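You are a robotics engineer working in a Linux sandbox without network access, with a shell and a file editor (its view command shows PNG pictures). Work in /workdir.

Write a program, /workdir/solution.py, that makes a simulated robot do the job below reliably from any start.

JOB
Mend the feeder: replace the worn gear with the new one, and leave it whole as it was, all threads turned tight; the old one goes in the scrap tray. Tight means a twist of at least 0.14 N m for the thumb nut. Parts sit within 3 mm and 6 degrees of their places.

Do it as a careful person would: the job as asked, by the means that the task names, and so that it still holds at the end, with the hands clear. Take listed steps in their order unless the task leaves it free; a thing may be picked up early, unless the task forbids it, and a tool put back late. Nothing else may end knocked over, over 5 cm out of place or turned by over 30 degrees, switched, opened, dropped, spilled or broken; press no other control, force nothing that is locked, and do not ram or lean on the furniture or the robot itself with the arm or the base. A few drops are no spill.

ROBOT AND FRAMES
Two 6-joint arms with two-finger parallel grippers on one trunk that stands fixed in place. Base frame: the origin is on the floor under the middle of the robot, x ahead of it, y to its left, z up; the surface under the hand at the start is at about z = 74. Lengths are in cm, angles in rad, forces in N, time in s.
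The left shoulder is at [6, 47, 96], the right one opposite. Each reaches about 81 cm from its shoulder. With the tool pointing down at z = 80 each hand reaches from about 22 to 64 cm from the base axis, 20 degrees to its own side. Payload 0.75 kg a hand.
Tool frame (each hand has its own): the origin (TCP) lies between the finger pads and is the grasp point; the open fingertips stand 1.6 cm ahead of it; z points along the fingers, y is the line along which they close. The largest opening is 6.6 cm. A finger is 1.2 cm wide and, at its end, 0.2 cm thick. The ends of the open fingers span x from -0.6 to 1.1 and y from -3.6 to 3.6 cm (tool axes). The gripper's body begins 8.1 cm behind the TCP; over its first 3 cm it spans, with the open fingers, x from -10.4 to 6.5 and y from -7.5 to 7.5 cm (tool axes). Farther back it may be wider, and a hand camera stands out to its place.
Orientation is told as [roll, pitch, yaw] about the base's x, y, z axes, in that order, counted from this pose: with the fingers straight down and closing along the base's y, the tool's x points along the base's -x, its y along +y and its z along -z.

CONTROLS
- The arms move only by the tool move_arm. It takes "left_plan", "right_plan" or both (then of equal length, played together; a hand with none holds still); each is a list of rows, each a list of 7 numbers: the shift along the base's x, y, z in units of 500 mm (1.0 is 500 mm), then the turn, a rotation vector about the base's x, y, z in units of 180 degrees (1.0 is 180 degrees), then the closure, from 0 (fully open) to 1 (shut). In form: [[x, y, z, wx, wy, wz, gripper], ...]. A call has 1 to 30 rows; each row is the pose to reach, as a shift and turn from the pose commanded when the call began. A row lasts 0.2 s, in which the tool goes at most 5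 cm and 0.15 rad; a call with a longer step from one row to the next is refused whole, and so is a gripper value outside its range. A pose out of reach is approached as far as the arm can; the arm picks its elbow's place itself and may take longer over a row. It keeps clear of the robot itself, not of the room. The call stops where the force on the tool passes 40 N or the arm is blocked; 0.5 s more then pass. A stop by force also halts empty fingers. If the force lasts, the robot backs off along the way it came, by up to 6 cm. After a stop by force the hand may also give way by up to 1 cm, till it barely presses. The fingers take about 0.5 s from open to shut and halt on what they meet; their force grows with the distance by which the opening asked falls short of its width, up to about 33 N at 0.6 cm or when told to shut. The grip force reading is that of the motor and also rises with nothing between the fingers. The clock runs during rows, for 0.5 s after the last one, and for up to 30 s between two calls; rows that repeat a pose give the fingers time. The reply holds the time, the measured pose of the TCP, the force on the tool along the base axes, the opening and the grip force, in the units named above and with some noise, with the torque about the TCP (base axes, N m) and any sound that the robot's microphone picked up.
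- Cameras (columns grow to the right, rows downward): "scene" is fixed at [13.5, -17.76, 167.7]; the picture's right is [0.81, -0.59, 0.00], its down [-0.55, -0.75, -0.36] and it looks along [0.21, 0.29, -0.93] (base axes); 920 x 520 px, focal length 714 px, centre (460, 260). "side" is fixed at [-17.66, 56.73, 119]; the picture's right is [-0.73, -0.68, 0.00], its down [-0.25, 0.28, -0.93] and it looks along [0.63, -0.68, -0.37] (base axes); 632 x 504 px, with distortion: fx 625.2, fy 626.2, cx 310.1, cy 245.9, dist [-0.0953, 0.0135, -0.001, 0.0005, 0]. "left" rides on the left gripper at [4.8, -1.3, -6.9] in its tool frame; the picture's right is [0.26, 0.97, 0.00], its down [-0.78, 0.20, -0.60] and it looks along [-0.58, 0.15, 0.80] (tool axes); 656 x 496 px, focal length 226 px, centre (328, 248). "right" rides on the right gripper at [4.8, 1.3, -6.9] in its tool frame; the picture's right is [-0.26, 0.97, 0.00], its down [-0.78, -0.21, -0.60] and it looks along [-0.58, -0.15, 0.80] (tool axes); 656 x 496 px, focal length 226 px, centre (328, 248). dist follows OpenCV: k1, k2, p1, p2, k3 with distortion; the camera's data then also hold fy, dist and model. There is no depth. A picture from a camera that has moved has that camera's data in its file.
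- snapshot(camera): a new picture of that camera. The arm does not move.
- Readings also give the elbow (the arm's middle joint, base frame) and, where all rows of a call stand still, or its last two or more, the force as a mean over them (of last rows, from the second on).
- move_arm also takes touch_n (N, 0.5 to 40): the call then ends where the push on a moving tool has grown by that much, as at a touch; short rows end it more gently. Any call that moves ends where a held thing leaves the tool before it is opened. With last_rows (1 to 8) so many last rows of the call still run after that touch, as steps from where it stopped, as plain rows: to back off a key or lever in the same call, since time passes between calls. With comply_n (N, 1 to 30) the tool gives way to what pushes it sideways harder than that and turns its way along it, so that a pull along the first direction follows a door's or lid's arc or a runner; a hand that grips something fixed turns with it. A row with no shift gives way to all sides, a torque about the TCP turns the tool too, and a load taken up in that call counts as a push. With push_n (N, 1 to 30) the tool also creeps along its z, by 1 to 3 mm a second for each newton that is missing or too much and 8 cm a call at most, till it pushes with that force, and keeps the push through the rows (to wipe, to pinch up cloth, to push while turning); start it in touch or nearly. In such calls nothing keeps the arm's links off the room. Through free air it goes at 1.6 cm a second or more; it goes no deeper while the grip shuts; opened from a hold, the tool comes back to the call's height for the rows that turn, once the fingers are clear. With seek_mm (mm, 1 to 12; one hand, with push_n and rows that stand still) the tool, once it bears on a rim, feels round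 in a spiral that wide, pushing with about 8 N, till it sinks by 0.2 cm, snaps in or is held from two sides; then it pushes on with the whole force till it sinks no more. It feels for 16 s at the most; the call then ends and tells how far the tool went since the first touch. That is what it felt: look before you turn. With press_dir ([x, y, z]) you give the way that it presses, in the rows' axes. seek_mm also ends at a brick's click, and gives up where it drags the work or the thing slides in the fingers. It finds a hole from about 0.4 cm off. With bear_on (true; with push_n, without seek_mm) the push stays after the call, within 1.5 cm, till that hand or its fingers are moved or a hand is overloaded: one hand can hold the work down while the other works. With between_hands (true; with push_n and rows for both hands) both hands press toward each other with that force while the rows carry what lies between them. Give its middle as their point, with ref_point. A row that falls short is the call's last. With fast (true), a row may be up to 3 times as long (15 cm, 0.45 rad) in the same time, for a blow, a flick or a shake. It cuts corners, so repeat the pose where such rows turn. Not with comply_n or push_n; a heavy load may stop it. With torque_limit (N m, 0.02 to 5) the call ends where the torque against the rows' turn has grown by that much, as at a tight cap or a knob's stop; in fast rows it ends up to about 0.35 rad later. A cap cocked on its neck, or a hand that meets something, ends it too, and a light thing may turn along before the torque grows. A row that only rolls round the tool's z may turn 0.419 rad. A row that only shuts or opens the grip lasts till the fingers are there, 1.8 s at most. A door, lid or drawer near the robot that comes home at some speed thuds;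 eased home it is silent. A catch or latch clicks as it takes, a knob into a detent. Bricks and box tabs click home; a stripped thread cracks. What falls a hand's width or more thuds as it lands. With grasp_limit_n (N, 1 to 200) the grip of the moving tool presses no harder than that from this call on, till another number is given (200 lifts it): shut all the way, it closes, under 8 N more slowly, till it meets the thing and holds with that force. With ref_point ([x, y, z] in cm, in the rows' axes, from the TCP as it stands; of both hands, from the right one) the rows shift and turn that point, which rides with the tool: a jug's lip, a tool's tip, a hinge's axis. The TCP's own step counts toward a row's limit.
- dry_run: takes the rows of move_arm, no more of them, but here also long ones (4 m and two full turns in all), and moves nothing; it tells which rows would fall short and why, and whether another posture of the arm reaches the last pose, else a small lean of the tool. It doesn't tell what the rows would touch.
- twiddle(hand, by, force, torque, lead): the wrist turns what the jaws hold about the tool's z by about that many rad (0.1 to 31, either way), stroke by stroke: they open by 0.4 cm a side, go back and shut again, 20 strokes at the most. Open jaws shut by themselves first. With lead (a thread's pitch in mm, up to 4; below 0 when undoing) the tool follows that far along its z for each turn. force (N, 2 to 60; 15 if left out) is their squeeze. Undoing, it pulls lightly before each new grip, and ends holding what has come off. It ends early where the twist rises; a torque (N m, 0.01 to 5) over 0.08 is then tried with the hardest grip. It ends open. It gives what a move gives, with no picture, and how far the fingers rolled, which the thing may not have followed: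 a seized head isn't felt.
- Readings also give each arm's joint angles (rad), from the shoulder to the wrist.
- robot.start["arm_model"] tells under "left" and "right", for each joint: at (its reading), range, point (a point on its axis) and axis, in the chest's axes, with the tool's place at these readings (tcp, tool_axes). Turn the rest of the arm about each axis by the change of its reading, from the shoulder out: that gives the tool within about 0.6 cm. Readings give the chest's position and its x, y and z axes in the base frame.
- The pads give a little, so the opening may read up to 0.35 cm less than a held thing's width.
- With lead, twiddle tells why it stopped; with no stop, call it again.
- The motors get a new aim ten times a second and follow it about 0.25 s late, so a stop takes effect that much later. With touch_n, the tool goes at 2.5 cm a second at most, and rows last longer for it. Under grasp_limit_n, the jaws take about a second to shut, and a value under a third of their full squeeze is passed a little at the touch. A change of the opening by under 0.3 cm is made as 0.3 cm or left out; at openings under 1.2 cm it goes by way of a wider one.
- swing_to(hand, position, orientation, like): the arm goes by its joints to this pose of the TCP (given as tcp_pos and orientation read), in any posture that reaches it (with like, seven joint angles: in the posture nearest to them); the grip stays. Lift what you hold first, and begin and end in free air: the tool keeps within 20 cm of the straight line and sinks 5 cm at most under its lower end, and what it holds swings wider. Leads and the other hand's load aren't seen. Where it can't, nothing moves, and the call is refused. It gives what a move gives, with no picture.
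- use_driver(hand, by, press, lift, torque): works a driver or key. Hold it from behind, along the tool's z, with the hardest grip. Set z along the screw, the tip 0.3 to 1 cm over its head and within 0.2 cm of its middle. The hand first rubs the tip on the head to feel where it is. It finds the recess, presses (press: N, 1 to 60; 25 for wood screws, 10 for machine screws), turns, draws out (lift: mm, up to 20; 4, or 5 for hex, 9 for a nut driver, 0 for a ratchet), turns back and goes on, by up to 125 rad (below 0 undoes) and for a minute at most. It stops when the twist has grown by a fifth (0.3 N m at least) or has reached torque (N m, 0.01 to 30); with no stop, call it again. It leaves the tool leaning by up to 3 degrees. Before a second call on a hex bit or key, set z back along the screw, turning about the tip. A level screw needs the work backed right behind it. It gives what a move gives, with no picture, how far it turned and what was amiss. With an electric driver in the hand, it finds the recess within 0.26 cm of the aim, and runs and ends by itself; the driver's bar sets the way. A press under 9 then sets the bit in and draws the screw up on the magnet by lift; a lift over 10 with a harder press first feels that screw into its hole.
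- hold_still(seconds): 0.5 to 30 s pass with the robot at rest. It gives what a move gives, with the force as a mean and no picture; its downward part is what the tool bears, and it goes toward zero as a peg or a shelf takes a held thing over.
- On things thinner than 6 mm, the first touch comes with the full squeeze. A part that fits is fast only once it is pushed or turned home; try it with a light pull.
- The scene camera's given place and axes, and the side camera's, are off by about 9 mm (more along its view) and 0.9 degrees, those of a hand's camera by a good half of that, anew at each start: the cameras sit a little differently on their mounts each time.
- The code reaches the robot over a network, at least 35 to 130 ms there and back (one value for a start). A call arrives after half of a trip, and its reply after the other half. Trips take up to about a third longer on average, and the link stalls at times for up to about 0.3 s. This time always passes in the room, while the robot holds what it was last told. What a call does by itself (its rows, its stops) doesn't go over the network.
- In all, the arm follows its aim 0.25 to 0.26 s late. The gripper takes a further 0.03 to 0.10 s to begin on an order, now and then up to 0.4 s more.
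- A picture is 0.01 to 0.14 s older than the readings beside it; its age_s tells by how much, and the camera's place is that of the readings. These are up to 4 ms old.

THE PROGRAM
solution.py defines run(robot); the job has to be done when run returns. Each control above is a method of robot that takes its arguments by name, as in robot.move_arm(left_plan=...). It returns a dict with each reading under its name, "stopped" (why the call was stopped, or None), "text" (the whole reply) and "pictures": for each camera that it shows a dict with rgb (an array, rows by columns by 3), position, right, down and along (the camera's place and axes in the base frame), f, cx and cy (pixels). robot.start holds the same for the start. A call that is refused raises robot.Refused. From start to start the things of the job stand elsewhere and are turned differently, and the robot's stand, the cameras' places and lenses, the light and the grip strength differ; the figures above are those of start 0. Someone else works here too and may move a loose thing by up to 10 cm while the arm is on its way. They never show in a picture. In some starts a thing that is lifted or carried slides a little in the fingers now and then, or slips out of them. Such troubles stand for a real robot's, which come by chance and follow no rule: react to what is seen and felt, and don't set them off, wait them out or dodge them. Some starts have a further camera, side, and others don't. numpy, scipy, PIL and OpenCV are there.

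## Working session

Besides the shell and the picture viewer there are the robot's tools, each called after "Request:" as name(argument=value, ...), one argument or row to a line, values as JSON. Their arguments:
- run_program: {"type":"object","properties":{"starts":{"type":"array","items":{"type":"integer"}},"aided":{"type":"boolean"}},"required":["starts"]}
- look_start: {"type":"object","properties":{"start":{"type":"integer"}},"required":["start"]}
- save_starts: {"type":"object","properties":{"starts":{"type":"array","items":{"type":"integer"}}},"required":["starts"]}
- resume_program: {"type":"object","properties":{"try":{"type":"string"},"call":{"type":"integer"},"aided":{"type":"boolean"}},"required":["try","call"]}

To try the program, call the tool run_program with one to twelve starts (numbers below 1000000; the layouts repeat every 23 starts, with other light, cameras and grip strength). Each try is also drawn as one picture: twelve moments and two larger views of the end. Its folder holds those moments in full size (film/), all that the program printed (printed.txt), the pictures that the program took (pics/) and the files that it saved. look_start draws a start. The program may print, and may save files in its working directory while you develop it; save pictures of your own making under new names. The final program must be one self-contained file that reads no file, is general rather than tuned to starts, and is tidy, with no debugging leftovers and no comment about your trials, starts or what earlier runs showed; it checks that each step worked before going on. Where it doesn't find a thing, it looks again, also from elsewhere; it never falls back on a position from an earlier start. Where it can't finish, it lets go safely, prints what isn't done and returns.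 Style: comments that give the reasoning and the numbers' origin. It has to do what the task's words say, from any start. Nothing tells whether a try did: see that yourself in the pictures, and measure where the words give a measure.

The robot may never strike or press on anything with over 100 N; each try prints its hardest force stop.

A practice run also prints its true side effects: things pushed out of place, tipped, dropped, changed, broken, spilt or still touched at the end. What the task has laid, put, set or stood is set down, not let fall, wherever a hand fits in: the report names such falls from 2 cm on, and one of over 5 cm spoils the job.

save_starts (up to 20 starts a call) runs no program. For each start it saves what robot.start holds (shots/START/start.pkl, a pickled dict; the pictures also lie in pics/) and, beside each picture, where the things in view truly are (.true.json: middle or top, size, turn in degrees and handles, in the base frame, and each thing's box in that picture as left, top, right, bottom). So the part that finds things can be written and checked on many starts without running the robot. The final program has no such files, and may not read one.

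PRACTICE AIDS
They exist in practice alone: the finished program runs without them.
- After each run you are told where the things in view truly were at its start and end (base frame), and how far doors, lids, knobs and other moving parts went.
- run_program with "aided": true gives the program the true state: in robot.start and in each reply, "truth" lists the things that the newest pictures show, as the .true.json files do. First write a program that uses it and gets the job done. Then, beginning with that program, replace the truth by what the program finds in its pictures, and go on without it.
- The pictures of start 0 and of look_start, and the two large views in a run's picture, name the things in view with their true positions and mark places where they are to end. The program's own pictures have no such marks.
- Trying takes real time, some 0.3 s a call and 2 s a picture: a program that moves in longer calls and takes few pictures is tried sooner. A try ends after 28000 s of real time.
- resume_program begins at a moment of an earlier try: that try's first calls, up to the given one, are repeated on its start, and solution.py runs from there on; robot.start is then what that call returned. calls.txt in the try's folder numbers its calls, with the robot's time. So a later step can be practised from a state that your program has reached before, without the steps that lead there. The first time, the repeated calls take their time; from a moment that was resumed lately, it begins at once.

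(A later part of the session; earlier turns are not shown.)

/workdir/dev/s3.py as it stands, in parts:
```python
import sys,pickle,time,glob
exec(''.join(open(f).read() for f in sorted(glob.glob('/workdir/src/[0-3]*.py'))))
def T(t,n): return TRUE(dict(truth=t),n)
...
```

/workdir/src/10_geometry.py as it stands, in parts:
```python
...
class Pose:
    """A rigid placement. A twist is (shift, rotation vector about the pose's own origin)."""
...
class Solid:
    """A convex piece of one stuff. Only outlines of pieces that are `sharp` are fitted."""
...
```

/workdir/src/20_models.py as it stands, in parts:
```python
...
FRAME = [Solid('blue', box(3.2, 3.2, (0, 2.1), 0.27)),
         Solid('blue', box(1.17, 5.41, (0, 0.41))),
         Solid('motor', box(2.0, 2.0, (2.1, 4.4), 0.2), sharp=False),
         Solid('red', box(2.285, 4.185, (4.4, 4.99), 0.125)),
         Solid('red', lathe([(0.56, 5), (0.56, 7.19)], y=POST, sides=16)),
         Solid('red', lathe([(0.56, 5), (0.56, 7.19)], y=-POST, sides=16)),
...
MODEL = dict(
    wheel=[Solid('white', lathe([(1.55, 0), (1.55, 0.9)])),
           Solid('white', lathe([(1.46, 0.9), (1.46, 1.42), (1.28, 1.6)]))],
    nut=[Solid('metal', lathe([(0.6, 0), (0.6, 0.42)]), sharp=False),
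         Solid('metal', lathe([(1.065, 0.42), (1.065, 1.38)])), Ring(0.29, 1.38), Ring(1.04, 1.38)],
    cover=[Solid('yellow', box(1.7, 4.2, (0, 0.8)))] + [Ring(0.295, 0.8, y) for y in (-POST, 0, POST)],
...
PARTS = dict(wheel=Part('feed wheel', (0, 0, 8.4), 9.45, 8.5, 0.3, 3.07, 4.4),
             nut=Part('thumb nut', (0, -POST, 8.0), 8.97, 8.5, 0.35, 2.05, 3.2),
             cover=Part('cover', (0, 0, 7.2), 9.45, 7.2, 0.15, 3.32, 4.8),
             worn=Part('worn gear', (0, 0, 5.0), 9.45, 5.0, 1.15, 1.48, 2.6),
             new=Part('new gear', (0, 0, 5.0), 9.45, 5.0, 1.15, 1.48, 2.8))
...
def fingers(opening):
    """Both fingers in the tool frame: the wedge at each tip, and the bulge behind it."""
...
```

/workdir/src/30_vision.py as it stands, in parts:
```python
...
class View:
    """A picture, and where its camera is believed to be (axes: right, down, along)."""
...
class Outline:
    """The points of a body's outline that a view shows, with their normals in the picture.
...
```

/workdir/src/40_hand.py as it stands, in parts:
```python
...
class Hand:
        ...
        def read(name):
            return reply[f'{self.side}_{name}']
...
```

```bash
    for t in rep.get('truth', []):
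        if t['name'] == name: return t
def KEEP(tag, view, hand=None, **kw):
    _N[0] += 1; job = _J['job']
    d = dict(jpg=cv2.imencode('.png', view.rgb.astype('u1'))[1], f=view.f, centre=view.centre, cam=(view.pose.p, view.pose.R), truth=_J.get('truth'))
    if getattr(job, 'feeder', None) is not None:
        d.update(F=(job.feeder.p, job.feeder.R), on=list(job.mounted), loose={k: (v.p, v.R) for k, v in job.loose.items()})
    if hand is not None:
        d.update(side=hand.side, tool=(hand.pose.p, hand.pose.R), width=hand.width, held=hand.held, q=hand.q, error=hand.error,
                 grip=None if hand.grip is None else (hand.grip.p, hand.grip.R))
    for k, v in kw.items(): d[k] = (v.p, v.R) if hasattr(v, 'R') else v
    _pk.dump(d, open(f'k{_N[0]:03d}_{tag}.pkl', 'wb'))
    LOG(f'PIC k{_N[0]:03d}_{tag}')
def TRUTH(name, pose):
    t = TRUE(dict(truth=_J.get('truth') or []), NAMES[name]); job = _J['job']
    if t and 'centre' in t and 'F0' in _J:
        h = dict(wheel=.8, nut=.69, cover=.4, worn=.99, new=.99)[name]
        c = _np.array(t['centre']) - _J['F0']
        LOG('      TRUE', name, c - [0, 0, h], 'est-true', pose @ [0, 0, h] - job.feeder.p - c, 'yaw', t['yaw'], 'tilt', t['tilt'], 'est tilt', pose.tilt / DEG)
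class SPY:
    def __init__(self, robot):
        self.robot, self.start, self.Refused, self.n = robot, robot.start, robot.Refused, 0
        t = TRUE(robot.start, 'feed wheel')
        if t: _J['F0'] = _np.array([round(t['centre'][0]), round(t['centre'][1]), 74.0])
    def __getattr__(self, name):
        def call(**kw):
            r = getattr(self.robot, name)(**kw); self.n += 1; _J['n'] = self.n
            if name == 'snapshot': _J['truth'] = r.get('truth')
            return r
        return call
def NOTE(hand, reply):
    x = [l for l in reply['text'].split('\n') if l.strip() and not l.startswith(('left', 'right', 'chest', 'time', 'stops so far'))]
    if x or reply['stopped']: LOG('NOTE', _J.get('n'), hand.side, reply['stopped'], x)
def STATE(hand, tag, goal=None):
    P = hand.pose @ hand.grip if hand.held else hand.pose @ Pose([0, 0, TIP], TOOL_DOWN)
    LOG(tag, f"#{_J.get('n')}", 'p', P.p - _J['job'].feeder.p, 'off', '' if goal is None else (P.p - goal @ hand.point)[:2], 'lean', (P.R[:2, 2] / DEG).round(1), f'B {hand.bearing:.1f}', 'F', hand.force[:2].round().astype(int),
        'tw', hand.twist, 'w', hand.width, 'q2', hand.q[2], 'lead', ((hand.command - hand.q) * 1000).round().astype(int))
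E
cat > src/50_job.py <<'E'


# ---------------------------------------------------------------- the job

CARRY = 11.4        # height of fingertips or a part's foot on the way: the whole feeder is 10 high
PAD = 0.25          # the middle of the pads' ends lies this far along the tool's x
STROKE = 2.85       # the wrist rolls this far to either side of its middle
PITCH = 0.08        # of the nut's thread
TIGHT = 0.21        # N m over the wrist's own friction: 0.14 is asked, and readings scatter by 0.03


class Job:
    """Knows where everything is, and moves the parts one at a time.

    Places count from the feeder as the scene camera first shows it; each hand learns its own
    errors against that. A part is in `mounted`, in `loose`, in a hand, or else has to be sought.
    """

    def __init__(self, robot):
        _J['job'] = self; robot = SPY(robot)  #dbg
        self.robot = robot
        self.hands = [Hand(robot, 'left'), Hand(robot, 'right')]
        self.active = None
        self.mounted, self.loose = ['worn', 'cover', 'nut', 'wheel'], {}
        self.last_seen, self.laid_with = {}, {}
        self.thread = 0.0       # how far the nut has been undone, rad

    # ---- what is where

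    def feeder_model(self, sharp=('cover',)):
        return FRAME + [Solid(piece.stuff, piece.points + PARTS[name].seat, piece.sharp and name in sharp)
                        for name in self.mounted for piece in solids(MODEL[name])]

    def bodies(self, but=None):
        """Everything on the bench as (model, pose)."""
        bodies = [(FRAME, self.feeder)] + [(MODEL[name], self.seat(name)) for name in self.mounted if name != but]
        return bodies + [(MODEL[name], pose) for name, pose in self.loose.items() if name != but]

    def seat(self, name, height=None):
        x, y, z = PARTS[name].seat
        return self.feeder @ Pose([x, y, z if height is None else height])

    def survey(self):
        """A scene picture with both arms out of the way."""
        self.use(None)
        view = View(self.robot.snapshot(camera='scene')['pictures']['scene'])
        self.bench = Bench(view)
        KEEP('scene', view)  #dbg
        return view

    def find_feeder(self):
        model = self.feeder_model(sharp=('cover', 'wheel'))
        for _ in range(3):
            view = self.survey()
            yellow = cv2.morphologyEx((view.likeness('yellow') > 0.5).astype(np.uint8), cv2.MORPH_CLOSE, np.ones((7, 7)))
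            found = [search(view, model, [upright(pose.p, a * DEG) for a in range(-180, 180, 15)], (), 20)
                     for pose, long, _ in self.bench.patches(view, yellow, 8.0) if 3 < long < 14]
            pose, score = max(found, key=lambda entry: entry[1], default=(None, 0))
            if score > 0.6:     # the feeder scores about 0.9, other yellow things 0.4
                pose = upright(view.on_level(view.project(pose @ [0, 0, 6]), BENCH + 6) - 6 * UP, pose.yaw)
                fit = Fit(view, model, pose, pose, [1, 1, 0.01, 0.01, 0.01, 0.2])
                self.feeder = upright([*fit.pose.p[:2], BENCH], fit.pose.yaw)
                LOG('feeder', score, fit.share, self.feeder.p, self.feeder.yaw / DEG)  #dbg
                return view
        raise Trouble('the feeder is not to be seen')

    def seek(self, name, view=None):
        """Look over the whole bench for a thing; of two that look alike, the nearer to its last place is taken."""
        view = view or self.survey()
        model, stuff, others = MODEL[name], MODEL[name][0].stuff, self.bodies(but=name)
        last, size = self.last_seen.get(name, self.feeder.p), np.ptp(model[0].points[:, 1])
        if view.likeness(stuff) is None:
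            mask = (np.abs(tint(view.rgb) - self.bench.colour)[..., 0] > 0.035) & (view.likeness('yellow') + view.likeness('red') + view.likeness('blue') < 0.5)
        else:
            mask = view.likeness(stuff) > 0.35
        best, merit = None, 0.5
        for pose, long, _ in self.bench.patches(view, mask, model[0].points[:, 2].max()):
            if 0.5 * size < long < 1.6 * size:
                start, score = search(view, model, [pose], others, 10)
                fit = Fit(view, model, start, pose, [1, 1, 0.05, 0.01, 0.01, 0.2], others)
                LOG('  candidate', name, pose.p - self.feeder.p, long, score, fit.share)  #dbg
                score -= 0.005 * length(pose.p - last)
                if score > merit and all(length((pose.p - at.p)[:2]) > 1.5 for other, at in others if other is not MODEL['tray']):
                    best, merit = upright([*fit.pose.p[:2], BENCH], fit.pose.yaw), score
        if best is None:
            raise Mishap(f'the {name} is not to be seen')
        if name != 'tray':
            around = best @ (2.5 * np.array([turn(UP * a * np.pi / 6)[0] for a in range(12)]))
            if self.bench.bare[self.bench.cell(around)].mean() < 0.2:
                best = best.shifted(UP * FLOOR)
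        self.loose[name], self.last_seen[name] = best, best.p
        LOG('seek', name, best.p - self.feeder.p, best.yaw / DEG)  #dbg
        TRUTH(name, best)  #dbg

    def see(self, hand, tag=''):
        """A hand picture, from which the hand's errors and the sit of its load are brought up to date."""
        view = hand.look()
        hand.see_fixed(view, self.feeder_model(), self.feeder, [(MODEL[name], at) for name, at in self.loose.items()])
        if hand.held:
            hand.see_held(view, self.bodies())
            TRUTH(hand.held, hand.pose @ hand.grip)  #dbg
        KEEP(tag, view, hand)  #dbg
        return view

    def spot(self, hand, view, name, reach):
        """Find a loose thing in a hand picture, near where it should be."""
        expected, others = self.loose.pop(name), self.bodies() + hand.in_the_way()
        turns = (-12, -6, 0, 6, 12) if name in ('cover', 'tray') else (0,)
        start, score = search(view, MODEL[name], [expected @ upright([0, 0, 0], a * DEG) for a in turns], others, reach)
        fit = Fit(view, MODEL[name], start, expected, [2, 2, 0.1, 0.01, 0.01, 0.2], others)
        LOG('spot', name, score, fit.share, fit.count, fit.pose.p - self.feeder.p, 'moved', fit.pose.p - expected.p)  #dbg
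        TRUTH(name, fit.pose)  #dbg
        if score < 0.55 or fit.share < 0.55:
            raise Mishap(f'the {name} is not where it was')
        self.loose[name], self.last_seen[name] = upright(fit.pose.p, fit.pose.yaw), fit.pose.p

    def sits(self, hand, view, name, height):
        """How far a part is seen over this height on its pin; None if it isn't seen there."""
        place, others = self.seat(name, height), self.bodies(but=name) + hand.in_the_way()
        fits = [Fit(view, MODEL[name], place.shifted(UP * dz), place, [0.05, 0.05, 0.5, 0.02, 0.02, 0.05], others)
                for dz in (0, 0.4, -0.4)]
        fit = max(fits, key=lambda fit: fit.share)
        LOG('sits', name, [f'{f.share:.2f} {f.count} {f.pose.p[2] - place.p[2]:.2f}' for f in fits], fit.pose.p - place.p)  #dbg
        TRUTH(name, fit.pose)  #dbg
        return fit.pose.p[2] - place.p[2] if fit.share > 0.5 else None

    # ---- getting about

    def use(self, hand):
        """Only one arm is over the work at a time; the other waits at its own side, out of the scene picture."""
        if self.active not in (None, hand):
            rest = self.active
            rest.travel(rest.pose.shifted(UP * max(0, CARRY + 6 - rest.height)), self.parked(rest))
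            rest.swing(rest.command)
        self.active = hand
        if hand and not hand.calibrated:
            self.calibrate(hand)

    @staticmethod
    def parked(hand):
        return pointing_down([28, 45 * hand.sign, 100])

    def calibrate(self, hand):
        """Look at the fingers and the feeder from well above, then closer."""
        for back, aside, height in ((6, 0, 18), (9, 4, 20), (5, -3, 16), (10, 0, 24)):
            hand.set_opening(OPENING)
            hand.travel(pointing_down(self.feeder.p + [-back, aside * hand.sign, height]))
            view = hand.look()
            known = hand.see_fingers(view) and hand.see_fixed(view, self.feeder_model(), self.feeder)
            KEEP('calib', view, hand)  #dbg
            if known:
                hand.set_opening(3.0)
                hand.see_fingers(hand.look())
                hand.travel(pointing_down(self.feeder.p + [-4, 0, CARRY + TIP + 0.5]))
                view = hand.look()
                hand.calibrated = hand.see_fixed(view, self.feeder_model(), self.feeder)
                KEEP('calib', view, hand)  #dbg
                if hand.calibrated:
                    return
            hand.forget()
        raise Trouble(f'the {hand.side} camera does not show the feeder')

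    def approach(self, hand, tool, height):
        """Go over everything to a pose, but stay so far above it."""
        def aloft(pose):
            return pose.shifted(UP * max(0, CARRY - hand.height_at(pose)))
        hand.travel(aloft(hand.pose), aloft(tool), tool.shifted(UP * height))

    def clearance(self, tool, opening, but=None):
        points = tool @ gripper_points(opening)
        return min([self.bench.gap(points)] + [piece.gap(pose.inv() @ points) for model, pose in self.bodies(but)
                                               for piece in solids(model) if piece.points[:, 2].max() > FLOOR])

    def stance(self, hand, tools, name, yaw):
        """The best of these tool poses, leaned as far as the reach asks. Room round the gripper
        counts most, then a lean that the pads can pivot with, then the wished yaw."""
        def cost(tool):
            room = self.clearance(tool, PARTS[name].opening, but=name)
            at_stop = abs(hand.angles_for(tool)[5]) > STROKE
            return 6 * max(1.5 - room, 0) + 20 * abs(tool.R[2, 1]) + abs(wrap(tool.yaw - yaw)) + 100 * at_stop
        best = min((hand.leaned(tool)[0] for tool in tools), key=cost)
        LOG('stance', name, 'yaw', best.yaw / DEG, 'lean', 180 - best.tilt / DEG, 'room', self.clearance(best, PARTS[name].opening, but=name), 'cost', cost(best))  #dbg
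        return best

    @property
    def across(self):
        """The tool's yaw at the feeder: the fingers close across the cover, clear of the posts."""
        return self.feeder.yaw - np.pi / 2

    @staticmethod
    def grasp(name, place, yaw, pad=PAD):
        return pointing_down(place + UP * (PARTS[name].tips + TIP), yaw) @ Pose([-pad, 0, 0])

    # ---- taking

    def close_on(self, hand, name, tool):
        """Go down round a part and shut the fingers."""
        hand.slide(tool)
        if hand.height > hand.height_at(tool) + 0.3:
            raise Mishap(f'the fingers came down on something at the {name}')
        hand.settle(tool, 0.1)
        hand.set_opening(-1)
        STATE(hand, 'shut', tool)  #dbg
        if abs(hand.width - PARTS[name].width) > 0.3:
            raise Mishap(f'the fingers have no proper hold of the {name}')

    def hold(self, hand, name, place):
        """Note that the part has come into the hand; the pads have set it square between them."""
        grip = hand.pose.inv() @ place
        axis = grip.R[:, 2]
        hand.held, hand.grip = name, Pose(grip.p * [1, 0, 1], turn_onto(axis, axis * [1, 0, 1]) @ grip.R)
        self.loose.pop(name, None)
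        if name in self.mounted:
            self.mounted.remove(name)

    def reach_for(self, hand, name, tool):
        """Come down to just over a mounted part, looking on the way."""
        hand.set_opening(PARTS[name].opening)
        self.approach(hand, tool, 3.2)
        hand.swing(hand.command)
        self.see(hand, name + '_a')
        hand.slide(tool.shifted(UP * 1.6), 0.5)
        self.see(hand, name + '_b')

    def take_off(self, hand, name):
        place = self.seat(name)
        if name == 'nut':
            self.unscrew(hand)
        else:
            tool = self.grasp(name, place.p, self.across)
            self.reach_for(hand, name, tool)
            self.close_on(hand, name, tool)
            self.hold(hand, name, place)
        # Push fits let go at up to 25 N; the arm stops at 40.
        if not hand.rise(PARTS[name].entry + 0.8 - hand.height, limit=35):
            self.let_go(hand)
            self.mounted.append(name)
            raise Mishap(f'the {name} does not come off')

    def pick_up(self, hand, name):
        """Take a loose part, if possible just as it was laid down, so that it keeps its turn."""
        hand.set_opening(PARTS[name].opening)
        place = self.loose[name]
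        yaws = place.yaw + np.array([-1, 1]) * np.pi / 2 if name == 'cover' else self.across + np.arange(24) * np.pi / 12
        tool = self.stance(hand, [self.grasp(name, place.p, yaw) for yaw in yaws], name, self.across)
        relative = place.inv() @ tool

        def aim():
            now = self.loose[name]
            return (now if name == 'cover' else Pose(now.p, place.R)) @ relative

        self.approach(hand, tool, 3.8)
        hand.swing(hand.command)
        self.spot(hand, self.see(hand, name + '_a'), name, 45)
        if length((aim().p - hand.pose.p)[:2]) > 1.0:
            hand.travel(aim().shifted(UP * 3.5))
        hand.slide(aim().shifted(UP * 1.8), 0.5)
        self.spot(hand, self.see(hand, name + '_b'), name, 15)
        self.close_on(hand, name, aim())
        now = self.loose[name]
        self.hold(hand, name, now if name == 'cover' else upright(now.p, hand.pose.yaw - self.across + self.feeder.yaw))
        hand.rise(0.8)

    # ---- putting

    def let_go(self, hand):
        """Open where the hand is, and draw the fingers straight up off the part. Returns where that is left."""
        name, place = hand.held, hand.pose @ hand.grip
        hand.relax()
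        hand.held = None
        hand.set_opening(PARTS[name].opening)
        STATE(hand, 'open')  #dbg
        hand.rise(1.2)
        hand.travel(hand.pose.shifted(UP * 2.2))
        return place

    def set_down(self, hand, tool):
        """Lower the load till the bench or the tray bears it."""
        name = hand.held
        hand.slide(tool.shifted(UP * 0.6), 0.5)
        if hand.slide(tool.shifted(-1.2 * UP)) or hand.height > hand.height_at(tool) + 0.7:
            raise Mishap(f'the {name} did not meet the ground where it should')
        level = (tool @ hand.point)[2]
        place = self.let_go(hand)
        self.loose[name] = upright([*place.p[:2], level], place.yaw)
        self.last_seen[name] = place.p
        self.spot(hand, self.see(hand, name + '_left'), name, 25)

    def lay_aside(self, hand, reachers):
        """Lay the load on bare bench near the feeder, where these hands reach well and it is in nobody's way."""
        name, grid = hand.held, Bench.GRID[::4, ::4].reshape(-1, 3)
        room = self.bench.room[self.bench.cell(grid)]
        for other, at in self.loose.items():
            room = np.minimum(room, np.linalg.norm(grid - at.p, axis=1) - np.linalg.norm(MODEL[other][0].points[:, :2], axis=1).max())
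        room = room - np.linalg.norm(MODEL[name][0].points[:, :2], axis=1).max()
        far = np.max([np.linalg.norm((grid - each.shoulder)[:, :2], axis=1) for each in reachers], axis=0)
        behind = np.maximum(grid[:, 0] - self.feeder.p[0], 0)
        cost = (np.linalg.norm(grid - self.feeder.p, axis=1) + 8 * np.maximum(3.5 - room, 0) + 4 * np.maximum(far - 56, 0)
                + 2 * np.maximum(7 - self.bench.inland[self.bench.cell(grid)], 0) + behind + 1e3 * (room < 0.5))
        spots = grid[np.argsort(cost)[:40]]
        for margin in (2.0, 0.7):
            for yaw in self.feeder.yaw + np.array([0, 90, 45, -45]) * DEG:
                for spot in spots:
                    tool = upright(spot, yaw) @ hand.grip.inv()
                    if self.clearance(tool, PARTS[name].opening) > margin:
                        LOG('lay', name, spot - self.feeder.p, yaw / DEG, 'room', self.bench.room[self.bench.cell(spot)])  #dbg
                        self.approach(hand, tool, 2.5)
                        self.see(hand, name + '_lay')
                        return self.set_down(hand, upright(spot, yaw) @ hand.grip.inv())
        raise Trouble('there is no room on the bench')

    def scrap(self, hand):
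        """Stand the worn gear in the tray; in a far tray, 1.5 cm to the near side."""
        def aim(yaws):
            tray = self.loose['tray'].p + UP * FLOOR
            spot = tray + 1.5 * unit((hand.shoulder - tray) * [1, 1, 0]) * (hand.lean_at(tray) > 0)
            return self.stance(hand, [upright(spot, yaw) @ hand.grip.inv() for yaw in yaws], 'worn', self.across)

        tool = aim(self.feeder.yaw + np.arange(24) * np.pi / 12)
        self.approach(hand, tool, 5.0)
        self.spot(hand, self.see(hand, 'tray'), 'tray', 45)
        tool = aim([(tool @ hand.grip).yaw])
        hand.travel(tool.shifted(UP * 2.5))
        self.set_down(hand, tool)

    def seen_height(self, hand):
        """The load's height by a picture. In touch the links give, so the readings are up to 0.4 cm low."""
        error, doubt = hand.error, hand.doubt
        hand.doubt = doubt + np.diag(np.square([0.3 * DEG] * 6 + [0] * 6 + [0.1, 0.1, 0.3]))
        self.see(hand, hand.held + '_down')
        height = hand.height
        hand.error, hand.doubt = error, doubt
        return height

    def put_on(self, hand):
        """Thread the load onto its pin. A miss only makes it stand on the pin's tip: it is lifted and aimed anew."""
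        name, part = hand.held, PARTS[hand.held]

        def at(height):
            return self.seat(name, height) @ upright([0, 0, 0], spin) @ hand.grip.inv()

        spin = np.pi * (abs(wrap((self.feeder @ hand.grip.inv()).yaw - self.across)) > np.pi / 2)
        self.approach(hand, at(part.entry), 2.0)
        self.see(hand, name + '_i')
        for push in (10, 10, 14, 18):
            hand.slide(at(part.entry + 0.9))
            self.see(hand, name + '_j')
            hand.slide(at(part.entry + 0.35))
            hand.settle(at(part.entry + 0.35))
            hand.heard.clear()
            hand.slide(at(part.rests - 0.9), 0.25, push)
            felt = hand.height  #dbg
            height = self.seen_height(hand)
            LOG('put_on', name, 'felt', felt, 'seen', height)  #dbg
            if height < part.rests + 0.25:
                break
            hand.relax()
            hand.slide(at(part.entry + 1.5), 0.45, 25)
        else:
            raise Mishap(f'the {name} does not go on')
        if name == 'wheel':
            hand.slide(hand.pose.shifted(-0.6 * UP), 0.25, 28, until='snap')
        self.let_go(hand)
        self.mounted.append(name)
        if self.sits(hand, self.see(hand, name + '_on'), name, part.rests) is None:
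            self.mounted.remove(name)
            raise Mishap(f'the {name} has not stayed on')

    def press_wheel(self, hand):
        """Unless the wheel has snapped on already, press on its top with the shut fingers till it does."""
        top = pointing_down(self.seat('wheel').p + UP * (1.6 + TIP), self.across) @ Pose([-PAD, 0, 0])
        for _ in range(3):
            if 'snap' in hand.heard:
                return
            hand.travel(top.shifted(UP * 2))
            hand.set_opening(0.2)
            hand.slide(top.shifted(-1.0 * UP), 0.25, 35, until='snap')
            hand.relax()
            hand.travel(top.shifted(UP * 2))
            hand.swing(hand.command)
        if 'snap' not in hand.heard:
            raise Trouble('the wheel was not heard to snap on')

    # ---- the thumb nut

    def nut_height(self):
        return PARTS['nut'].seat[2] + np.clip(PITCH * self.thread / (2 * np.pi), 0, 0.5)

    def grip_nut(self, hand, roll):
        """From just over the nut, roll the wrist to this angle and take the nut on the wrist's axis."""
        hand.roll(roll - hand.rolled)
        tool = self.grasp('nut', self.seat('nut', self.nut_height()).p, hand.pose.yaw, pad=0)
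        self.close_on(hand, 'nut', tool)

    def release_nut(self, hand):
        hand.relax()
        hand.set_opening(PARTS['nut'].opening)
        hand.rise(0.8)

    def unscrew(self, hand):
        """Turn the nut back stroke by stroke, till a light pull lifts it."""
        self.reach_for(hand, 'nut', self.grasp('nut', self.seat('nut').p, self.across, pad=0))
        for _ in range(16):
            self.grip_nut(hand, -STROKE)
            start = hand.rolled
            hand.roll(STROKE - start)
            self.thread += hand.rolled - start
            STATE(hand, f'undone {self.thread:.1f}')  #dbg
            place = self.seat('nut', self.nut_height())
            held = hand.pose.inv() @ place
            if hand.rise(0.7, limit=10):
                self.hold(hand, 'nut', hand.pose @ Pose(held.p, held.R) @ upright([0, 0, 0], hand.pose.yaw - self.across))
                return
            self.release_nut(hand)
        raise Trouble('the thumb nut does not come off')

    def screw_down(self, hand):
        """Run the nut down and tighten it. Once it bears, the twist grows by some 0.55 N m per rad."""
        self.reach_for(hand, 'nut', self.grasp('nut', self.seat('nut').p, self.across, pad=0))
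        free, borne = [], 0.0
        for _ in range(16):
            self.grip_nut(hand, STROKE)
            over = [0.0]
            while hand.rolled > 0.1 - STROKE:
                # The last stroke of undoing may have been idle, so the seat can come that much earlier.
                piece = 0.12 if over[-1] > 0.07 else 0.25 if self.thread < 2 * STROKE + 2 else 1.0
                piece = min(piece, hand.rolled + STROKE)
                hand.roll(-piece)
                self.thread -= piece
                if len(free) < 8:
                    free.append(hand.twist)
                over.append(hand.twist - np.median(free))
                borne = borne + piece if over[-1] > 0.07 else 0.0
                LOG(f'  screw #{_J["n"]} {self.thread:.2f} tw {hand.twist:.2f} over {over[-1]:.2f} w {hand.width} B {hand.bearing:.1f}')  #dbg
                if np.mean(over[-2:]) >= TIGHT or borne > 0.9:
                    break
            self.release_nut(hand)
            if np.mean(over[-2:]) >= TIGHT or borne > 0.9:
                hand.travel(self.grasp('nut', self.seat('nut').p, self.across).shifted(UP * 3.5))
                self.sits(hand, self.see(hand, 'nut_tight'), 'nut', None)
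                return
        raise Trouble('the thumb nut does not get tight')

    # ---- the steps

    def choose(self, place, first, lean):
        """The hand for a place: `first`, unless it would lean more than this and the other is better off."""
        second = self.hands[first is self.hands[0]]
        return first if first.lean_at(place) <= max(lean, second.lean_at(place) + 3 * DEG) else second

    def recover(self, name):
        """After a mishap: lay down what is held, get clear, and look whether the part is on the feeder."""
        hand = self.active
        if hand is None:
            return
        if hand.held:
            hand.relax()
            hand.rise(1.5, 30)
            self.lay_aside(hand, [hand])
            return
        hand.set_opening(max(hand.width, PARTS[name].opening))
        hand.rise(1.0)
        hand.travel(hand.pose.shifted(UP * max(0, CARRY - hand.height)))
        hand.swing(hand.command)
        self.loose.pop(name, None)
        if name in self.mounted:
            self.mounted.remove(name)
        hand.travel(self.grasp(name, self.seat(name, CARRY).p, self.across))
        view = self.see(hand, name + '_lost')
        if self.sits(hand, view, name, PARTS[name].seat[2]) is not None:
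            self.mounted.append(name)

    def move(self, name, goal):
        """Bring a part to the 'bench', the 'tray' or the 'feeder'. What one hand can't reach, the other hands on."""
        for _ in range(8):
            try:
                LOG('MOVE', name, goal, f'#{_J.get("n")}')  #dbg
                if name not in self.mounted and name not in self.loose:
                    self.seek(name)
                if goal == 'tray' and 'tray' not in self.loose:
                    self.seek('tray')
                if goal == 'bench' and name in self.loose:
                    return
                giver = self.choose(self.loose['tray'].p, self.worker, 12 * DEG) if goal == 'tray' else self.worker
                taker = self.worker if name in self.mounted else self.choose(self.loose[name].p, giver, 6 * DEG)
                self.use(taker)
                (self.take_off if name in self.mounted else self.pick_up)(taker, name)
                if taker is not giver:
                    self.lay_aside(taker, self.hands)
                    continue
                if goal == 'bench':
                    return self.lay_aside(giver, [giver])
                return self.scrap(giver) if goal == 'tray' else self.put_on(giver)
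            except Mishap as mishap:
                print(f'Trying again: {mishap}.')
                LOG('MISHAP', mishap, f'#{_J.get("n")}')  #dbg
                self.recover(name)
        raise Trouble(f'the {PARTS[name].title} could not be brought to the {goal}')

    def run(self):
        for hand in self.hands:
            hand.swing(hand.angles_for(self.parked(hand)))
        view = self.find_feeder()
        self.seek('tray', view)
        self.seek('new', view)
        self.worker = min(self.hands, key=lambda hand: length(self.seat('nut').p - hand.shoulder))
        for name in ('wheel', 'nut', 'cover'):
            self.move(name, 'bench')
        self.move('worn', 'tray')
        for name in ('new', 'cover', 'nut'):
            self.move(name, 'feeder')
        self.screw_down(self.worker)
        self.move('wheel', 'feeder')
        self.press_wheel(self.worker)
        self.survey()
        LOG('DONE', f'#{_J.get("n")}')  #dbg


def run(robot):
    job = Job(robot)
    try:
        job.run()
    except (Trouble, Mishap) as trouble:
        print(f'Not finished: {trouble}.')
        LOG('FAILED', trouble)  #dbg
E
python3 - <<'E'
p='/workdir/src/40_hand.py'; s=open(p).read()
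a=s.index("        self.error = np.zeros(15)"); b=s.index("        self.closure, self.held")
s=s[:a]+"        self.forget()\n"+s[b:]
s=s.replace('''    def take(self, reply):''','''    def forget(self):
        """Before any picture, the errors are only known by their told size."""
        self.error = np.zeros(15)
        self.doubt = np.diag(np.r_[np.array([2.5, 1, 1, 3, 3, 3]) * DEG, [0.45] * 3, [0.4 * DEG] * 3, 1.5, 1.5, 0.4] ** 2)

    def take(self, reply):''')
open(p,'w').write(s)
E
dev/build.sh && wc -l solution.py; grep -n "_LOGF" solution.py | head -3; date
```

```text
1402 solution.py
3:_LOGF = open('log.txt', 'w') if __name__ != '__main__' and not globals().get('OFFLINE') else None
6:    if _LOGF: _LOGF.write(s + '\n'); _LOGF.flush()
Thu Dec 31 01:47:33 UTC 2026
```

Request:
run_program(
  starts=[6,7],
  aided=true,
)

```text
start 6: the program ran to its end; ended at 338 s after 311 calls; force stops 0; side effects: none; picture: runs/014_start6/film.png
truly, at the start (base frame, cm): new gear middle [31.1, 19.7, 75.4], turned -78.0 degrees; feeder cover middle [46.0, 10.0, 81.6], turned -90.0 degrees; thumb nut middle [46.0, 6.7, 82.7], turned -90.0 degrees; feed wheel middle [46.0, 10.0, 83.2], turned -90.0 degrees; worn gear middle [46.0, 10.0, 80.0], turned -90.0 degrees; scrap tray top [44.4, -4.7, 74.4], turned -63.0 degrees; scrap tray middle [44.4, -4.7, 75.1], turned -63.0 degrees; spares dish middle [31.1, 19.7, 74.6], turned -78.0 degrees; blue fuse middle [42.5, 40.2, 75.8], turned -90.0 degrees; terminal block middle [48.0, 40.2, 75.8], turned -90.0 degrees; red fuse middle [42.5, 45.8, 75.8], turned -90.0 degrees; module stand middle [48.0, 43.0, 74.7], turned -90.0 degrees; terminal block middle [48.0, 45.8, 75.8], turned -90.0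 degrees; memory card middle [53.5, 43.0, 76.2], turned -90.0 degrees; feeder leaflet middle [71.9, 10.8, 87.3], turned -89.0 degrees
truly, at the end (base frame, cm): new gear middle [31.1, 19.7, 75.4], turned -78.0 degrees; feeder cover middle [30.1, -1.6, 74.4], turned -90.0 degrees; thumb nut middle [45.7, 22.7, 74.7], turned 178.0 degrees; feed wheel middle [34.8, 6.7, 74.8], turned -89.0 degrees; worn gear middle [28.8, 7.8, 75.0], turned -89.0 degrees; scrap tray top [44.4, -4.7, 74.4], turned -63.0 degrees; red fuse middle [42.5, 45.8, 75.8], turned -90.0 degrees; blue fuse middle [42.5, 40.2, 75.8], turned -90.0 degrees; fan bridge middle [32.0, 64.0, 74.7], turned -87.0 degrees; terminal block middle [48.0, 45.8, 75.8], turned -90.0 degrees; terminal block middle [48.0, 40.2, 75.8], turned -90.0 degrees; module stand middle [48.0, 43.0, 74.7], turned -90.0 degrees; memory card middle [53.5, 43.0, 76.2], turned -90.0 degrees; spares dish middle [31.1, 19.7, 74.6], turned -78.0 degrees; printer controller middle [48.5, 64.0, 76.5], turned -90.0 degrees
Trying again: the worn is not where it was.
Trying again: the worn is not to be seen.
Trying again: the worn is not to be seen.
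Trying again: the worn is not to be seen.
Trying again: the worn is not to be seen.
Trying again: the worn is not to be seen.
Trying again: the worn is not to be seen.
Not finished: the worn gear could not be brought to the tray.

start 7: the program ran to its end; ended at 728 s after 577 calls; force stops 0; side effects: none; picture: runs/014_start7/film.png
truly, at the start (base frame, cm): new gear middle [36.7, 10.0, 75.4], turned -57.0 degrees; feeder cover middle [46.0, -5.0, 81.6], turned -90.0 degrees; thumb nut middle [46.0, -8.3, 82.7], turned -90.0 degrees; feed wheel middle [46.0, -5.0, 83.2], turned -90.0 degrees; worn gear middle [46.0, -5.0, 80.0], turned -90.0 degrees; scrap tray top [41.6, -19.6, 74.4], turned 142.0 degrees; spares dish middle [36.7, 10.0, 74.6], turned -57.0 degrees; blue fuse middle [42.5, 25.2, 75.8], turned -90.0 degrees; scrap tray middle [41.6, -19.6, 75.1], turned 142.0 degrees; terminal block middle [48.0, 25.2, 75.8], turned -90.0 degrees; module stand middle [48.0, 28.0, 74.7], turned -90.0 degrees; terminal block middle [48.0, 30.8, 75.8], turned -90.0 degrees; memory card middle [53.5, 28.0, 76.2], turned -90.0 degrees; feeder leaflet middle [66.2, -10.9, 87.3], turned -92.0 degrees
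truly, at the end (base frame, cm): new gear middle [46.0, -5.0, 80.0], turned -60.0 degrees; feeder cover middle [45.9, -5.0, 81.6], turned -90.0 degrees; thumb nut middle [40.0, -3.1, 74.7], turned 73.0 degrees; feed wheel middle [34.6, -8.0, 74.8], turned -91.0 degrees; worn gear middle [41.6, -19.5, 75.4], turned -91.0 degrees; scrap tray top [41.6, -19.6, 74.4], turned 142.0 degrees; scrap tray middle [41.6, -19.6, 75.1], turned 142.0 degrees; feeder leaflet middle [66.2, -10.9, 87.3], turned -92.0 degrees; spares dish middle [36.7, 10.0, 74.6], turned -57.0 degrees; fan bridge middle [32.0, 49.0, 74.7], turned -87.0 degrees; red fuse middle [42.5, 30.8, 75.8], turned -90.0 degrees; printer controller middle [48.5, 49.0, 76.5], turned -90.0 degrees; blue fuse middle [42.5, 25.2, 75.8], turned -90.0 degrees; terminal block middle [48.0, 30.8, 75.8], turned -90.0 degrees; terminal block middle [48.0, 25.2, 75.8], turned -90.0 degrees; module stand middle [48.0, 28.0, 74.7], turned -90.0 degrees
Trying again: the nut is not where it was.
Trying again: the nut is not where it was.
Trying again: the nut is not where it was.
Trying again: the nut is not where it was.
Trying again: the nut is not where it was.
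Trying again: the nut is not to be seen.
Trying again: the nut is not where it was.
Trying again: the nut is not where it was.
Not finished: the thumb nut could not be brought to the feeder.
```

```bash
cd /workdir; cat > dev/kv.py <<'E'
"""kv.py out cols scale crop files... : montage of k*.pkl; env OV=1 overlays the model"""
import sys, os, pickle, glob, numpy as np, cv2
OFFLINE=True
exec(''.join(open(f).read() for f in sorted(glob.glob('/workdir/src/[0-3]*.py'))))
def load(fn):
    d=pickle.load(open(fn,'rb'))
    if 'jpg' in d: d['rgb']=cv2.imdecode(d['jpg'],1)
    p,R=d['cam']
    v=View(dict(rgb=d['rgb'],f=d['f'],cx=d['centre'][0]+.5,cy=d['centre'][1]+.5,position=p,right=R[:,0],down=R[:,1],along=R[:,2]))
    return d,v
def bodies_of(d):
    bodies=[]
    if 'tool' in d: bodies.append((fingers(d['width']),Pose(*d['tool'])))
    if d.get('held'): bodies.append((MODEL[d['held']],Pose(*d['tool'])@Pose(*d['grip'])))
    if 'F' in d:
        F=Pose(*d['F']); bodies.append((FRAME,F))
        for n in d.get('on',[]): bodies.append((MODEL[n],F@Pose(PARTS[n].seat)))
    for n,p in d.get('loose',{}).items(): bodies.append((MODEL[n],Pose(*p)))
    return bodies
if __name__=='__main__':
    out,cols,scale,crop=sys.argv[1],int(sys.argv[2]),float(sys.argv[3]),sys.argv[4]
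    ims=[]
    for fn in sys.argv[5:]:
        d,v=load(fn)
        im=d['rgb'].copy()
        x0,y0,x1,y1=(0,0,im.shape[1],im.shape[0]) if crop=='-' else map(int,crop.split(','))
        im=cv2.resize(im[y0:y1,x0:x1],None,fx=scale,fy=scale,interpolation=cv2.INTER_CUBIC if scale>=1 else cv2.INTER_AREA)
        if os.environ.get('OV'):
            bodies=bodies_of(d)
            for i,(m,p) in enumerate(bodies):
                m=[Solid(s.stuff,s.points,s.sharp or s.stuff=='steel') if isinstance(s,Solid) else s for s in m]
                try: o=Outline(v,m,p,bodies[:i]+bodies[i+1:],step=2.5)
                except Exception as e: continue
                for u in o.pixels:
                    cv2.circle(im,tuple(np.round(((u+.5)-[x0,y0])*scale-.5).astype(int).tolist()),0 if scale<3 else 1,(0,255,0),-1)
        cv2.putText(im,fn.split('/')[-2].split('_')[-1][5:]+' '+os.path.basename(fn)[:-4],(4,14),0,0.45,(255,255,0),1)
        ims.append(im)
    h,w=max(i.shape[0] for i in ims),max(i.shape[1] for i in ims)
    ims=[np.pad(i,((0,h-i.shape[0]),(0,w-i.shape[1]),(0,0))) for i in ims]
    while len(ims)%cols: ims.append(ims[0]*0)
    cv2.imwrite(out,np.vstack([np.hstack(ims[i:i+cols]) for i in range(0,len(ims),cols)])[...,::-1])
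E
ls runs/014_start6 | head -50 | tr '\n' ' '; grep -v "^   step" runs/014_start6/log.txt | cut -c1-170 | head -150
```

```text
calls.txt film film.png k001_scene.pkl k002_calib.pkl k003_calib.pkl k004_wheel_a.pkl k005_wheel_b.pkl k006_wheel_lay.pkl k007_wheel_left.pkl k008_nut_a.pkl k009_nut_b.pkl k010_nut_lay.pkl k011_nut_left.pkl k012_cover_a.pkl k013_cover_b.pkl k014_cover_lay.pkl k015_cover_left.pkl k016_worn_a.pkl k017_worn_b.pkl k018_worn_lay.pkl k019_worn_left.pkl k020_calib.pkl k021_calib.pkl k022_worn_a.pkl k023_worn_b.pkl k024_worn_lost.pkl k025_scene.pkl k026_scene.pkl k027_scene.pkl k028_scene.pkl k029_scene.pkl k030_scene.pkl log.txt pics printed.txt solution.py PIC k001_scene
feeder 0.92 0.98 [47.29  8.2  74.  ] -0.39
  candidate tray [-0.73 -0.62  0.  ] 8.91 0.26 0.19
  candidate tray [ -1.46 -15.     0.  ] 10.85 1.00 1.00
seek tray [ -1.84 -14.67   0.  ] 27.39
  candidate new [-2.89 75.14  0.  ] 2.74 0.71 0.84
  candidate new [-2.8  70.12  0.  ] 2.33 0.72 0.58
  candidate new [ 2.54 74.92  0.  ] 2.60 0.70 0.58
  candidate new [-3.27 62.18  0.  ] 2.63 0.82 0.68
  candidate new [ 2.49 70.17  0.  ] 2.36 0.69 0.70
  candidate new [ 1.97 64.31  0.  ] 2.36 0.80 0.74
  candidate new [ 7.63 72.64  0.  ] 2.87 0.64 0.58
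  candidate new [ 1.71 62.18  0.  ] 2.41 0.78 0.70
  candidate new [ 1.73 59.19  0.  ] 2.30 0.75 0.78
  candidate new [ 1.73 56.31  0.  ] 2.41 0.78 0.77
  candidate new [ 1.8  53.22  0.  ] 2.21 0.75 0.82
  candidate new [-3.27 36.    0.  ] 2.19 0.84 0.84
  candidate new [-14.99   9.75   0.  ] 2.06 0.92 0.93
  candidate new [ 7.91 33.24  0.  ] 2.32 0.80 0.65
seek new [-14.92   9.75   0.4 ] -62.33
      TRUE new [-14.9    9.7    0.41] est-true [-0.02  0.05 -0.01] yaw -78.00 tilt 0 est tilt 0.00
MOVE wheel bench #3
fingers left 0.84 1.00 96 [ 0.51  0.43  0.17  0.   -0.   -0.  ]
fixed left 60 0.73 0.98 165 [-1.1   3.14 -0.1 ] [ 2.84  2.37 -2.13]
PIC k002_calib
fingers left 0.90 0.99 75 [ 0.03  0.   -0.04  0.   -0.   -0.  ]
fixed left 6 0.82 0.97 183 [-0.16 -0.02 -0.15] [-0.1   0.11  0.02]
PIC k003_calib
fixed left 6 0.88 0.98 257 [ 0.03 -0.12  0.03] [-0.68 -0.37 -0.16]
PIC k004_wheel_a
fixed left 6 0.93 0.98 282 [-0.03 -0.01  0.01] [-0.15  0.02 -0.08]
PIC k005_wheel_b
shut #26 p [ 0.03 -0.25  8.71] off [ 0.03 -0.  ] lean [-0.3 -0.2] B 4.7 F [ 5 -5] tw -0.01 w 3.07 q2 0.96 lead [ -1 -10  -3   0   0  -2]
NOTE 30 left None ['heard: pop']
lay wheel [-11.29  -3.2    0.  ] -0.39 room 7.75
fixed left 6 0.88 0.97 322 [ 0.1  -0.13 -0.06] [ 0.2   0.23 -0.05]
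held wheel 0.64 39 [-0.03  0.01  0.12  0.04 -0.1  -0.11] | 0.69 42 [-0.02  0.01  0.12  0.02 -0.03 -0.14]
      TRUE wheel [-11.   -3.3   2.9] est-true [-0.04  0.05 -0.1 ] yaw -89.00 tilt 1 est tilt 0.47
PIC k006_wheel_lay
open #45 p [-11.27  -3.51   0.38] off  lean [-0.4  0.7] B -0.4 F [-1  1] tw -0.00 w 4.37 q2 1.39 lead [  0 -23 -10   0   2   0]
fixed left 6 0.92 0.96 302 [ 0.   -0.04 -0.03] [-0.03  0.15 -0.07]
PIC k007_wheel_left
spot wheel 0.86 0.76 45 [-11.28  -3.23  -0.02] moved [ 0.02  0.03 -0.02]
      TRUE wheel [-11.2  -3.3  -0. ] est-true [-0.08  0.07 -0.02] yaw -89.00 tilt 0 est tilt 0.07
MOVE nut bench #50
fixed left 6 0.93 1.00 292 [ 0.06 -0.04  0.01] [ 0.   -0.12  0.06]
PIC k008_nut_a
fixed left 6 0.94 0.98 324 [-0.05  0.02 -0.02] [0.05 0.   0.  ]
PIC k009_nut_b
shut #66 p [ 0.02 -3.29  8.16] off [0.04 0.01] lean [ 0.  -0.1] B 3.5 F [-7  7] tw -0.15 w 2.05 q2 0.74 lead [  0 -15   3   1  -5   5]
undone 5.7 #68 p [ 0.   -3.29  8.21] off  lean [ 0.1 -0. ] B 4.2 F [-4  5] tw -0.12 w 2.05 q2 0.74 lead [  1 -14   2  -2  -5  14]
shut #81 p [ 0.07 -3.28  8.29] off [0.1  0.02] lean [ 0.1 -0.2] B 0.7 F [-2  2] tw -0.06 w 2.05 q2 0.73 lead [  0 -15  -9   3   4   1]
undone 11.4 #83 p [ 0.06 -3.34  8.34] off  lean [ 0.2 -0.1] B 1.9 F [-4  2] tw -0.11 w 2.05 q2 0.73 lead [  1 -16  -5   0   2  19]
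shut #99 p [-0.17 -3.2   8.15] off [-0.15  0.1 ] lean [ 0.7 -0.5] B 2.5 F [-7  7] tw -0.12 w 2.08 q2 0.73 lead [  0 -17   0  -3  -9   3]
undone 17.0 #101 p [-0.1 -3.1  8.2] off  lean [ 0.7 -0.5] B 4.9 F [1 1] tw -0.14 w 2.08 q2 0.73 lead [  2 -16  -1  -3  -9  13]
shut #114 p [-0.05 -3.22  8.58] off [-0.02  0.08] lean [ 0.5 -0.3] B 3.1 F [ 5 -4] tw -0.02 w 2.05 q2 0.72 lead [ 0 -9 -8  2  0  4]
undone 22.7 #116 p [-0.03 -3.22  8.62] off  lean [ 0.4 -0.2] B 5.7 F [ 9 -8] tw -0.10 w 2.05 q2 0.73 lead [  0  -6 -13   2   5  14]
shut #131 p [-0.04 -3.24  8.47] off [-0.01  0.06] lean [ 0.6 -0.1] B 1.9 F [-5  5] tw -0.13 w 2.05 q2 0.73 lead [  0 -11  -8   0   5   2]
undone 28.4 #133 p [-0.04 -3.22  8.51] off  lean [ 0.7 -0.2] B 6.1 F [ 8 -7] tw -0.10 w 2.05 q2 0.72 lead [  1 -13  -2   0  -1  13]
shut #149 p [ 0.08 -3.29  8.61] off [0.11 0.01] lean [0.5 0.1] B 3.2 F [0 0] tw -0.01 w 2.05 q2 0.72 lead [  1 -12  -5  -1   3   4]
undone 34.1 #151 p [ 0.04 -3.33  8.63] off  lean [0.6 0. ] B 4.3 F [-1  1] tw -0.14 w 2.05 q2 0.71 lead [  0 -15   0  -1  -2  13]
shut #163 p [-0.16 -3.18  8.68] off [-0.14  0.12] lean [ 1.  -0.3] B 3.1 F [-1  1] tw -0.07 w 2.08 q2 0.72 lead [  1 -14  -8   0  -3   5]
undone 39.8 #165 p [-0.1  -3.12  8.71] off  lean [ 0.9 -0.4] B 5.8 F [ 8 -8] tw -0.12 w 2.08 q2 0.72 lead [  1 -13  -9   3  -2  13]
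lay nut [-0.29 12.8   0.  ] -0.39 room 7.25
fixed left 11 0.74 0.88 130 [ 0.15 -0.06 -0.03] [ 0.07 -0.05  0.07]
held nut 0.67 65 [-0.07  0.02  0.15  0.12 -0.59 -0.02] | 0.68 66 [-0.08  0.02  0.15  0.12 -0.57 -0.02]
      TRUE nut [-0.2  12.5   2.71] est-true [ 0.08 -0.03 -0.07] yaw 178.00 tilt 1 est tilt 0.65
PIC k010_nut_lay
open #183 p [-0.23 12.7   0.27] off  lean [-0.4  0.6] B -1.0 F [-1  1] tw 0.01 w 3.19 q2 1.55 lead [  0 -24  -8   1  -2  -2]
fixed left 6 0.78 0.83 171 [-0.01 -0.01 -0.04] [-0.05  0.14  0.05]
PIC k011_nut_left
spot nut 0.79 0.74 71 [-0.16 12.75 -0.04] moved [ 0.08 -0.06 -0.04]
      TRUE nut [-0.3  12.7   0.01] est-true [ 0.14  0.05 -0.05] yaw 178.00 tilt 0 est tilt 0.12
MOVE cover bench #188
fixed left 6 0.95 0.98 306 [0.02 0.06 0.08] [-0.14 -0.13 -0.09]
PIC k012_cover_a
fixed left 6 0.92 0.99 343 [-0.02  0.03  0.  ] [-0.14 -0.03 -0.06]
PIC k013_cover_b
shut #203 p [ 0.   -0.16  7.18] off [0.   0.09] lean [-0.3 -0.2] B 3.4 F [0 0] tw 0.02 w 3.32 q2 0.98 lead [-2 -9 -7 -4  2  2]
lay cover [-16.29 -11.2    0.  ] -0.39 room 7.78
fixed left 6 0.00 0.00 0 [-0.04  0.07 -0.07] [-0.01  0.23  0.23]
held cover 0.96 191 [ 0.04  0.    0.06  0.17 -0.12  0.03] | 0.96 191 [ 0.04  0.    0.06  0.17 -0.12  0.03]
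      TRUE cover [-16.1 -11.6   2.8] est-true [-0.18  0.15  0.02] yaw -90.00 tilt 0 est tilt 0.43
PIC k014_cover_lay
open #224 p [-16.19 -11.66   0.07] off  lean [-0.5  0.5] B -0.4 F [ 2 -4] tw 0.01 w 4.84 q2 1.09 lead [  0 -23 -10  -2   5   1]
fixed left 6 0.00 0.00 0 [-0.04  0.08 -0.08] [-0.01  0.27  0.26]
PIC k015_cover_left
spot cover 1.00 0.99 176 [-16.16 -11.48   0.02] moved [ 0.06 -0.13  0.02]
      TRUE cover [-15.9 -11.6   0. ] est-true [-0.26  0.13  0.02] yaw -90.00 tilt 0 est tilt 0.21
MOVE worn tray #230
fixed left 6 0.94 0.98 254 [-0.03  0.01 -0.02] [ 0.05 -0.16 -0.08]
PIC k016_worn_a
fixed left 6 0.93 0.96 264 [-0.01  0.02  0.02] [-0.05 -0.18 -0.01]
PIC k017_worn_b
shut #246 p [ 0.01 -0.19  6.05] off [0.01 0.06] lean [0.3 0.3] B 3.1 F [-2  2] tw -0.00 w 1.49 q2 0.99 lead [ 3 -9 -8 -3  2  1]
lay worn [-17.29  -2.2    0.  ] -0.39 room 7.00
fixed left 6 0.96 0.93 150 [-0.01  0.05  0.04] [-0.03 -0.08  0.16]
held worn 0.94 30 [-0.1   0.02  0.22  0.15 -0.59 -0.02] | 0.82 23 [-0.12  0.03 -0.1   0.1  -0.04 -0.  ]
      TRUE worn [-17.1   -2.5    2.71] est-true [-0.07  0.01 -0.15] yaw -89.00 tilt 1 est tilt 0.98
PIC k018_worn_lay
open #271 p [-17.24  -2.42   1.09] off  lean [-0.3  0.5] B -2.1 F [ 1 -1] tw -0.01 w 2.57 q2 1.62 lead [  0 -23 -10  -1   1  -1]
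fixed left 6 0.96 0.87 153 [-0.02 -0.02 -0.04] [0.12 0.12 0.26]
PIC k019_worn_left
spot worn 0.79 0.98 40 [-17.28  -2.09  -0.01] moved [-0.05  0.23 -0.01]
      TRUE worn [-17.2   -2.2    0.01] est-true [-0.08  0.12 -0.02] yaw -89.00 tilt 0 est tilt 0.18
MOVE worn tray #276
fingers right 0.96 1.00 92 [ 0.27  0.06 -0.16 -0.   -0.    0.01]
fixed right 60 0.72 0.95 159 [-1.75  2.46  0.08] [ 4.06  4.28 -0.98]
PIC k020_calib
fingers right 0.93 1.00 83 [ 0.   -0.01 -0.    0.   -0.    0.  ]
fixed right 6 0.72 0.96 173 [-0.1  -0.08 -0.2 ] [-0.02 -0.16 -0.01]
PIC k021_calib
stance worn yaw -90.39 lean 0.00 room 2.35 cost 0.00
fixed right 6 0.96 0.99 89 [-0.22  0.19  0.08] [ 0.24 -0.67  0.16]
PIC k022_worn_a
spot worn 0.60 0.80 32 [-17.48  -2.04  -0.05] moved [-0.2   0.05 -0.04]
      TRUE worn [-17.2   -2.2    0.01] est-true [-0.28  0.17 -0.06] yaw -89.00 tilt 0 est tilt 0.27
fixed right 6 0.00 0.00 0 [-0.    0.08 -0.07] [0.13 0.24 0.26]
PIC k023_worn_b
spot worn 0.54 0.91 43 [-17.49  -2.05  -0.08] moved [-0.01 -0.01 -0.03]
      TRUE worn [-17.2   -2.2    0.01] est-true [-0.29  0.16 -0.09] yaw -89.00 tilt 0 est tilt 0.20
MISHAP the worn is not where it was #295
fixed right 6 0.60 0.93 92 [-0.12 -0.09 -0.04] [ 0.07  0.19 -0.37]
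PIC k024_worn_lost
sits worn ['0.07 1 0.29', '0.07 1 0.29', '0.07 1 0.27'] [-0.01  0.01  0.29]
      TRUE worn [-17.2   -2.2    0.01] est-true [17.19  2.21  5.28] yaw -89.00 tilt 0 est tilt 0.16
MOVE worn tray #303
PIC k025_scene
  candidate worn [-6.88 54.66  0.  ] 2.75 0.55 0.70
  candidate worn [ 1.7  61.06  0.  ] 2.29 0.39 0.69
  candidate worn [ 1.66 58.18  0.  ] 2.19 0.41 0.77
  candidate worn [ 1.3  54.86  0.  ] 3.01 0.38 0.75
  candidate worn [ 1.65 52.18  0.  ] 2.26 0.32 0.91
  candidate worn [ 1.74 50.31  0.  ] 1.07 0.39 1.00
  candidate worn [ 2.08 45.19  0.  ] 2.19 0.27 0.55
  candidate worn [ 7.26 43.67  0.  ] 1.72 0.21 0.83
  candidate worn [-17.47  -1.79   0.  ] 1.75 0.30 0.00
MISHAP the worn is not to be seen #306
MOVE worn tray #306
PIC k026_scene
  candidate worn [-6.84 54.66  0.  ] 2.75 0.60 0.73
  candidate worn [ 1.7  61.06  0.  ] 2.29 0.39 0.77
  candidate worn [ 1.66 58.18  0.  ] 2.19 0.41 0.67
  candidate worn [ 1.36 54.86  0.  ] 2.90 0.41 0.75
  candidate worn [ 1.65 52.18  0.  ] 2.26 0.32 0.91
  candidate worn [ 2.08 45.19  0.  ] 2.19 0.27 0.55
  candidate worn [ 7.26 43.67  0.  ] 1.72 0.21 0.83
  candidate worn [-17.47  -1.82   0.  ] 1.79 0.40 0.00
MISHAP the worn is not to be seen #307
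MOVE worn tray #307
```

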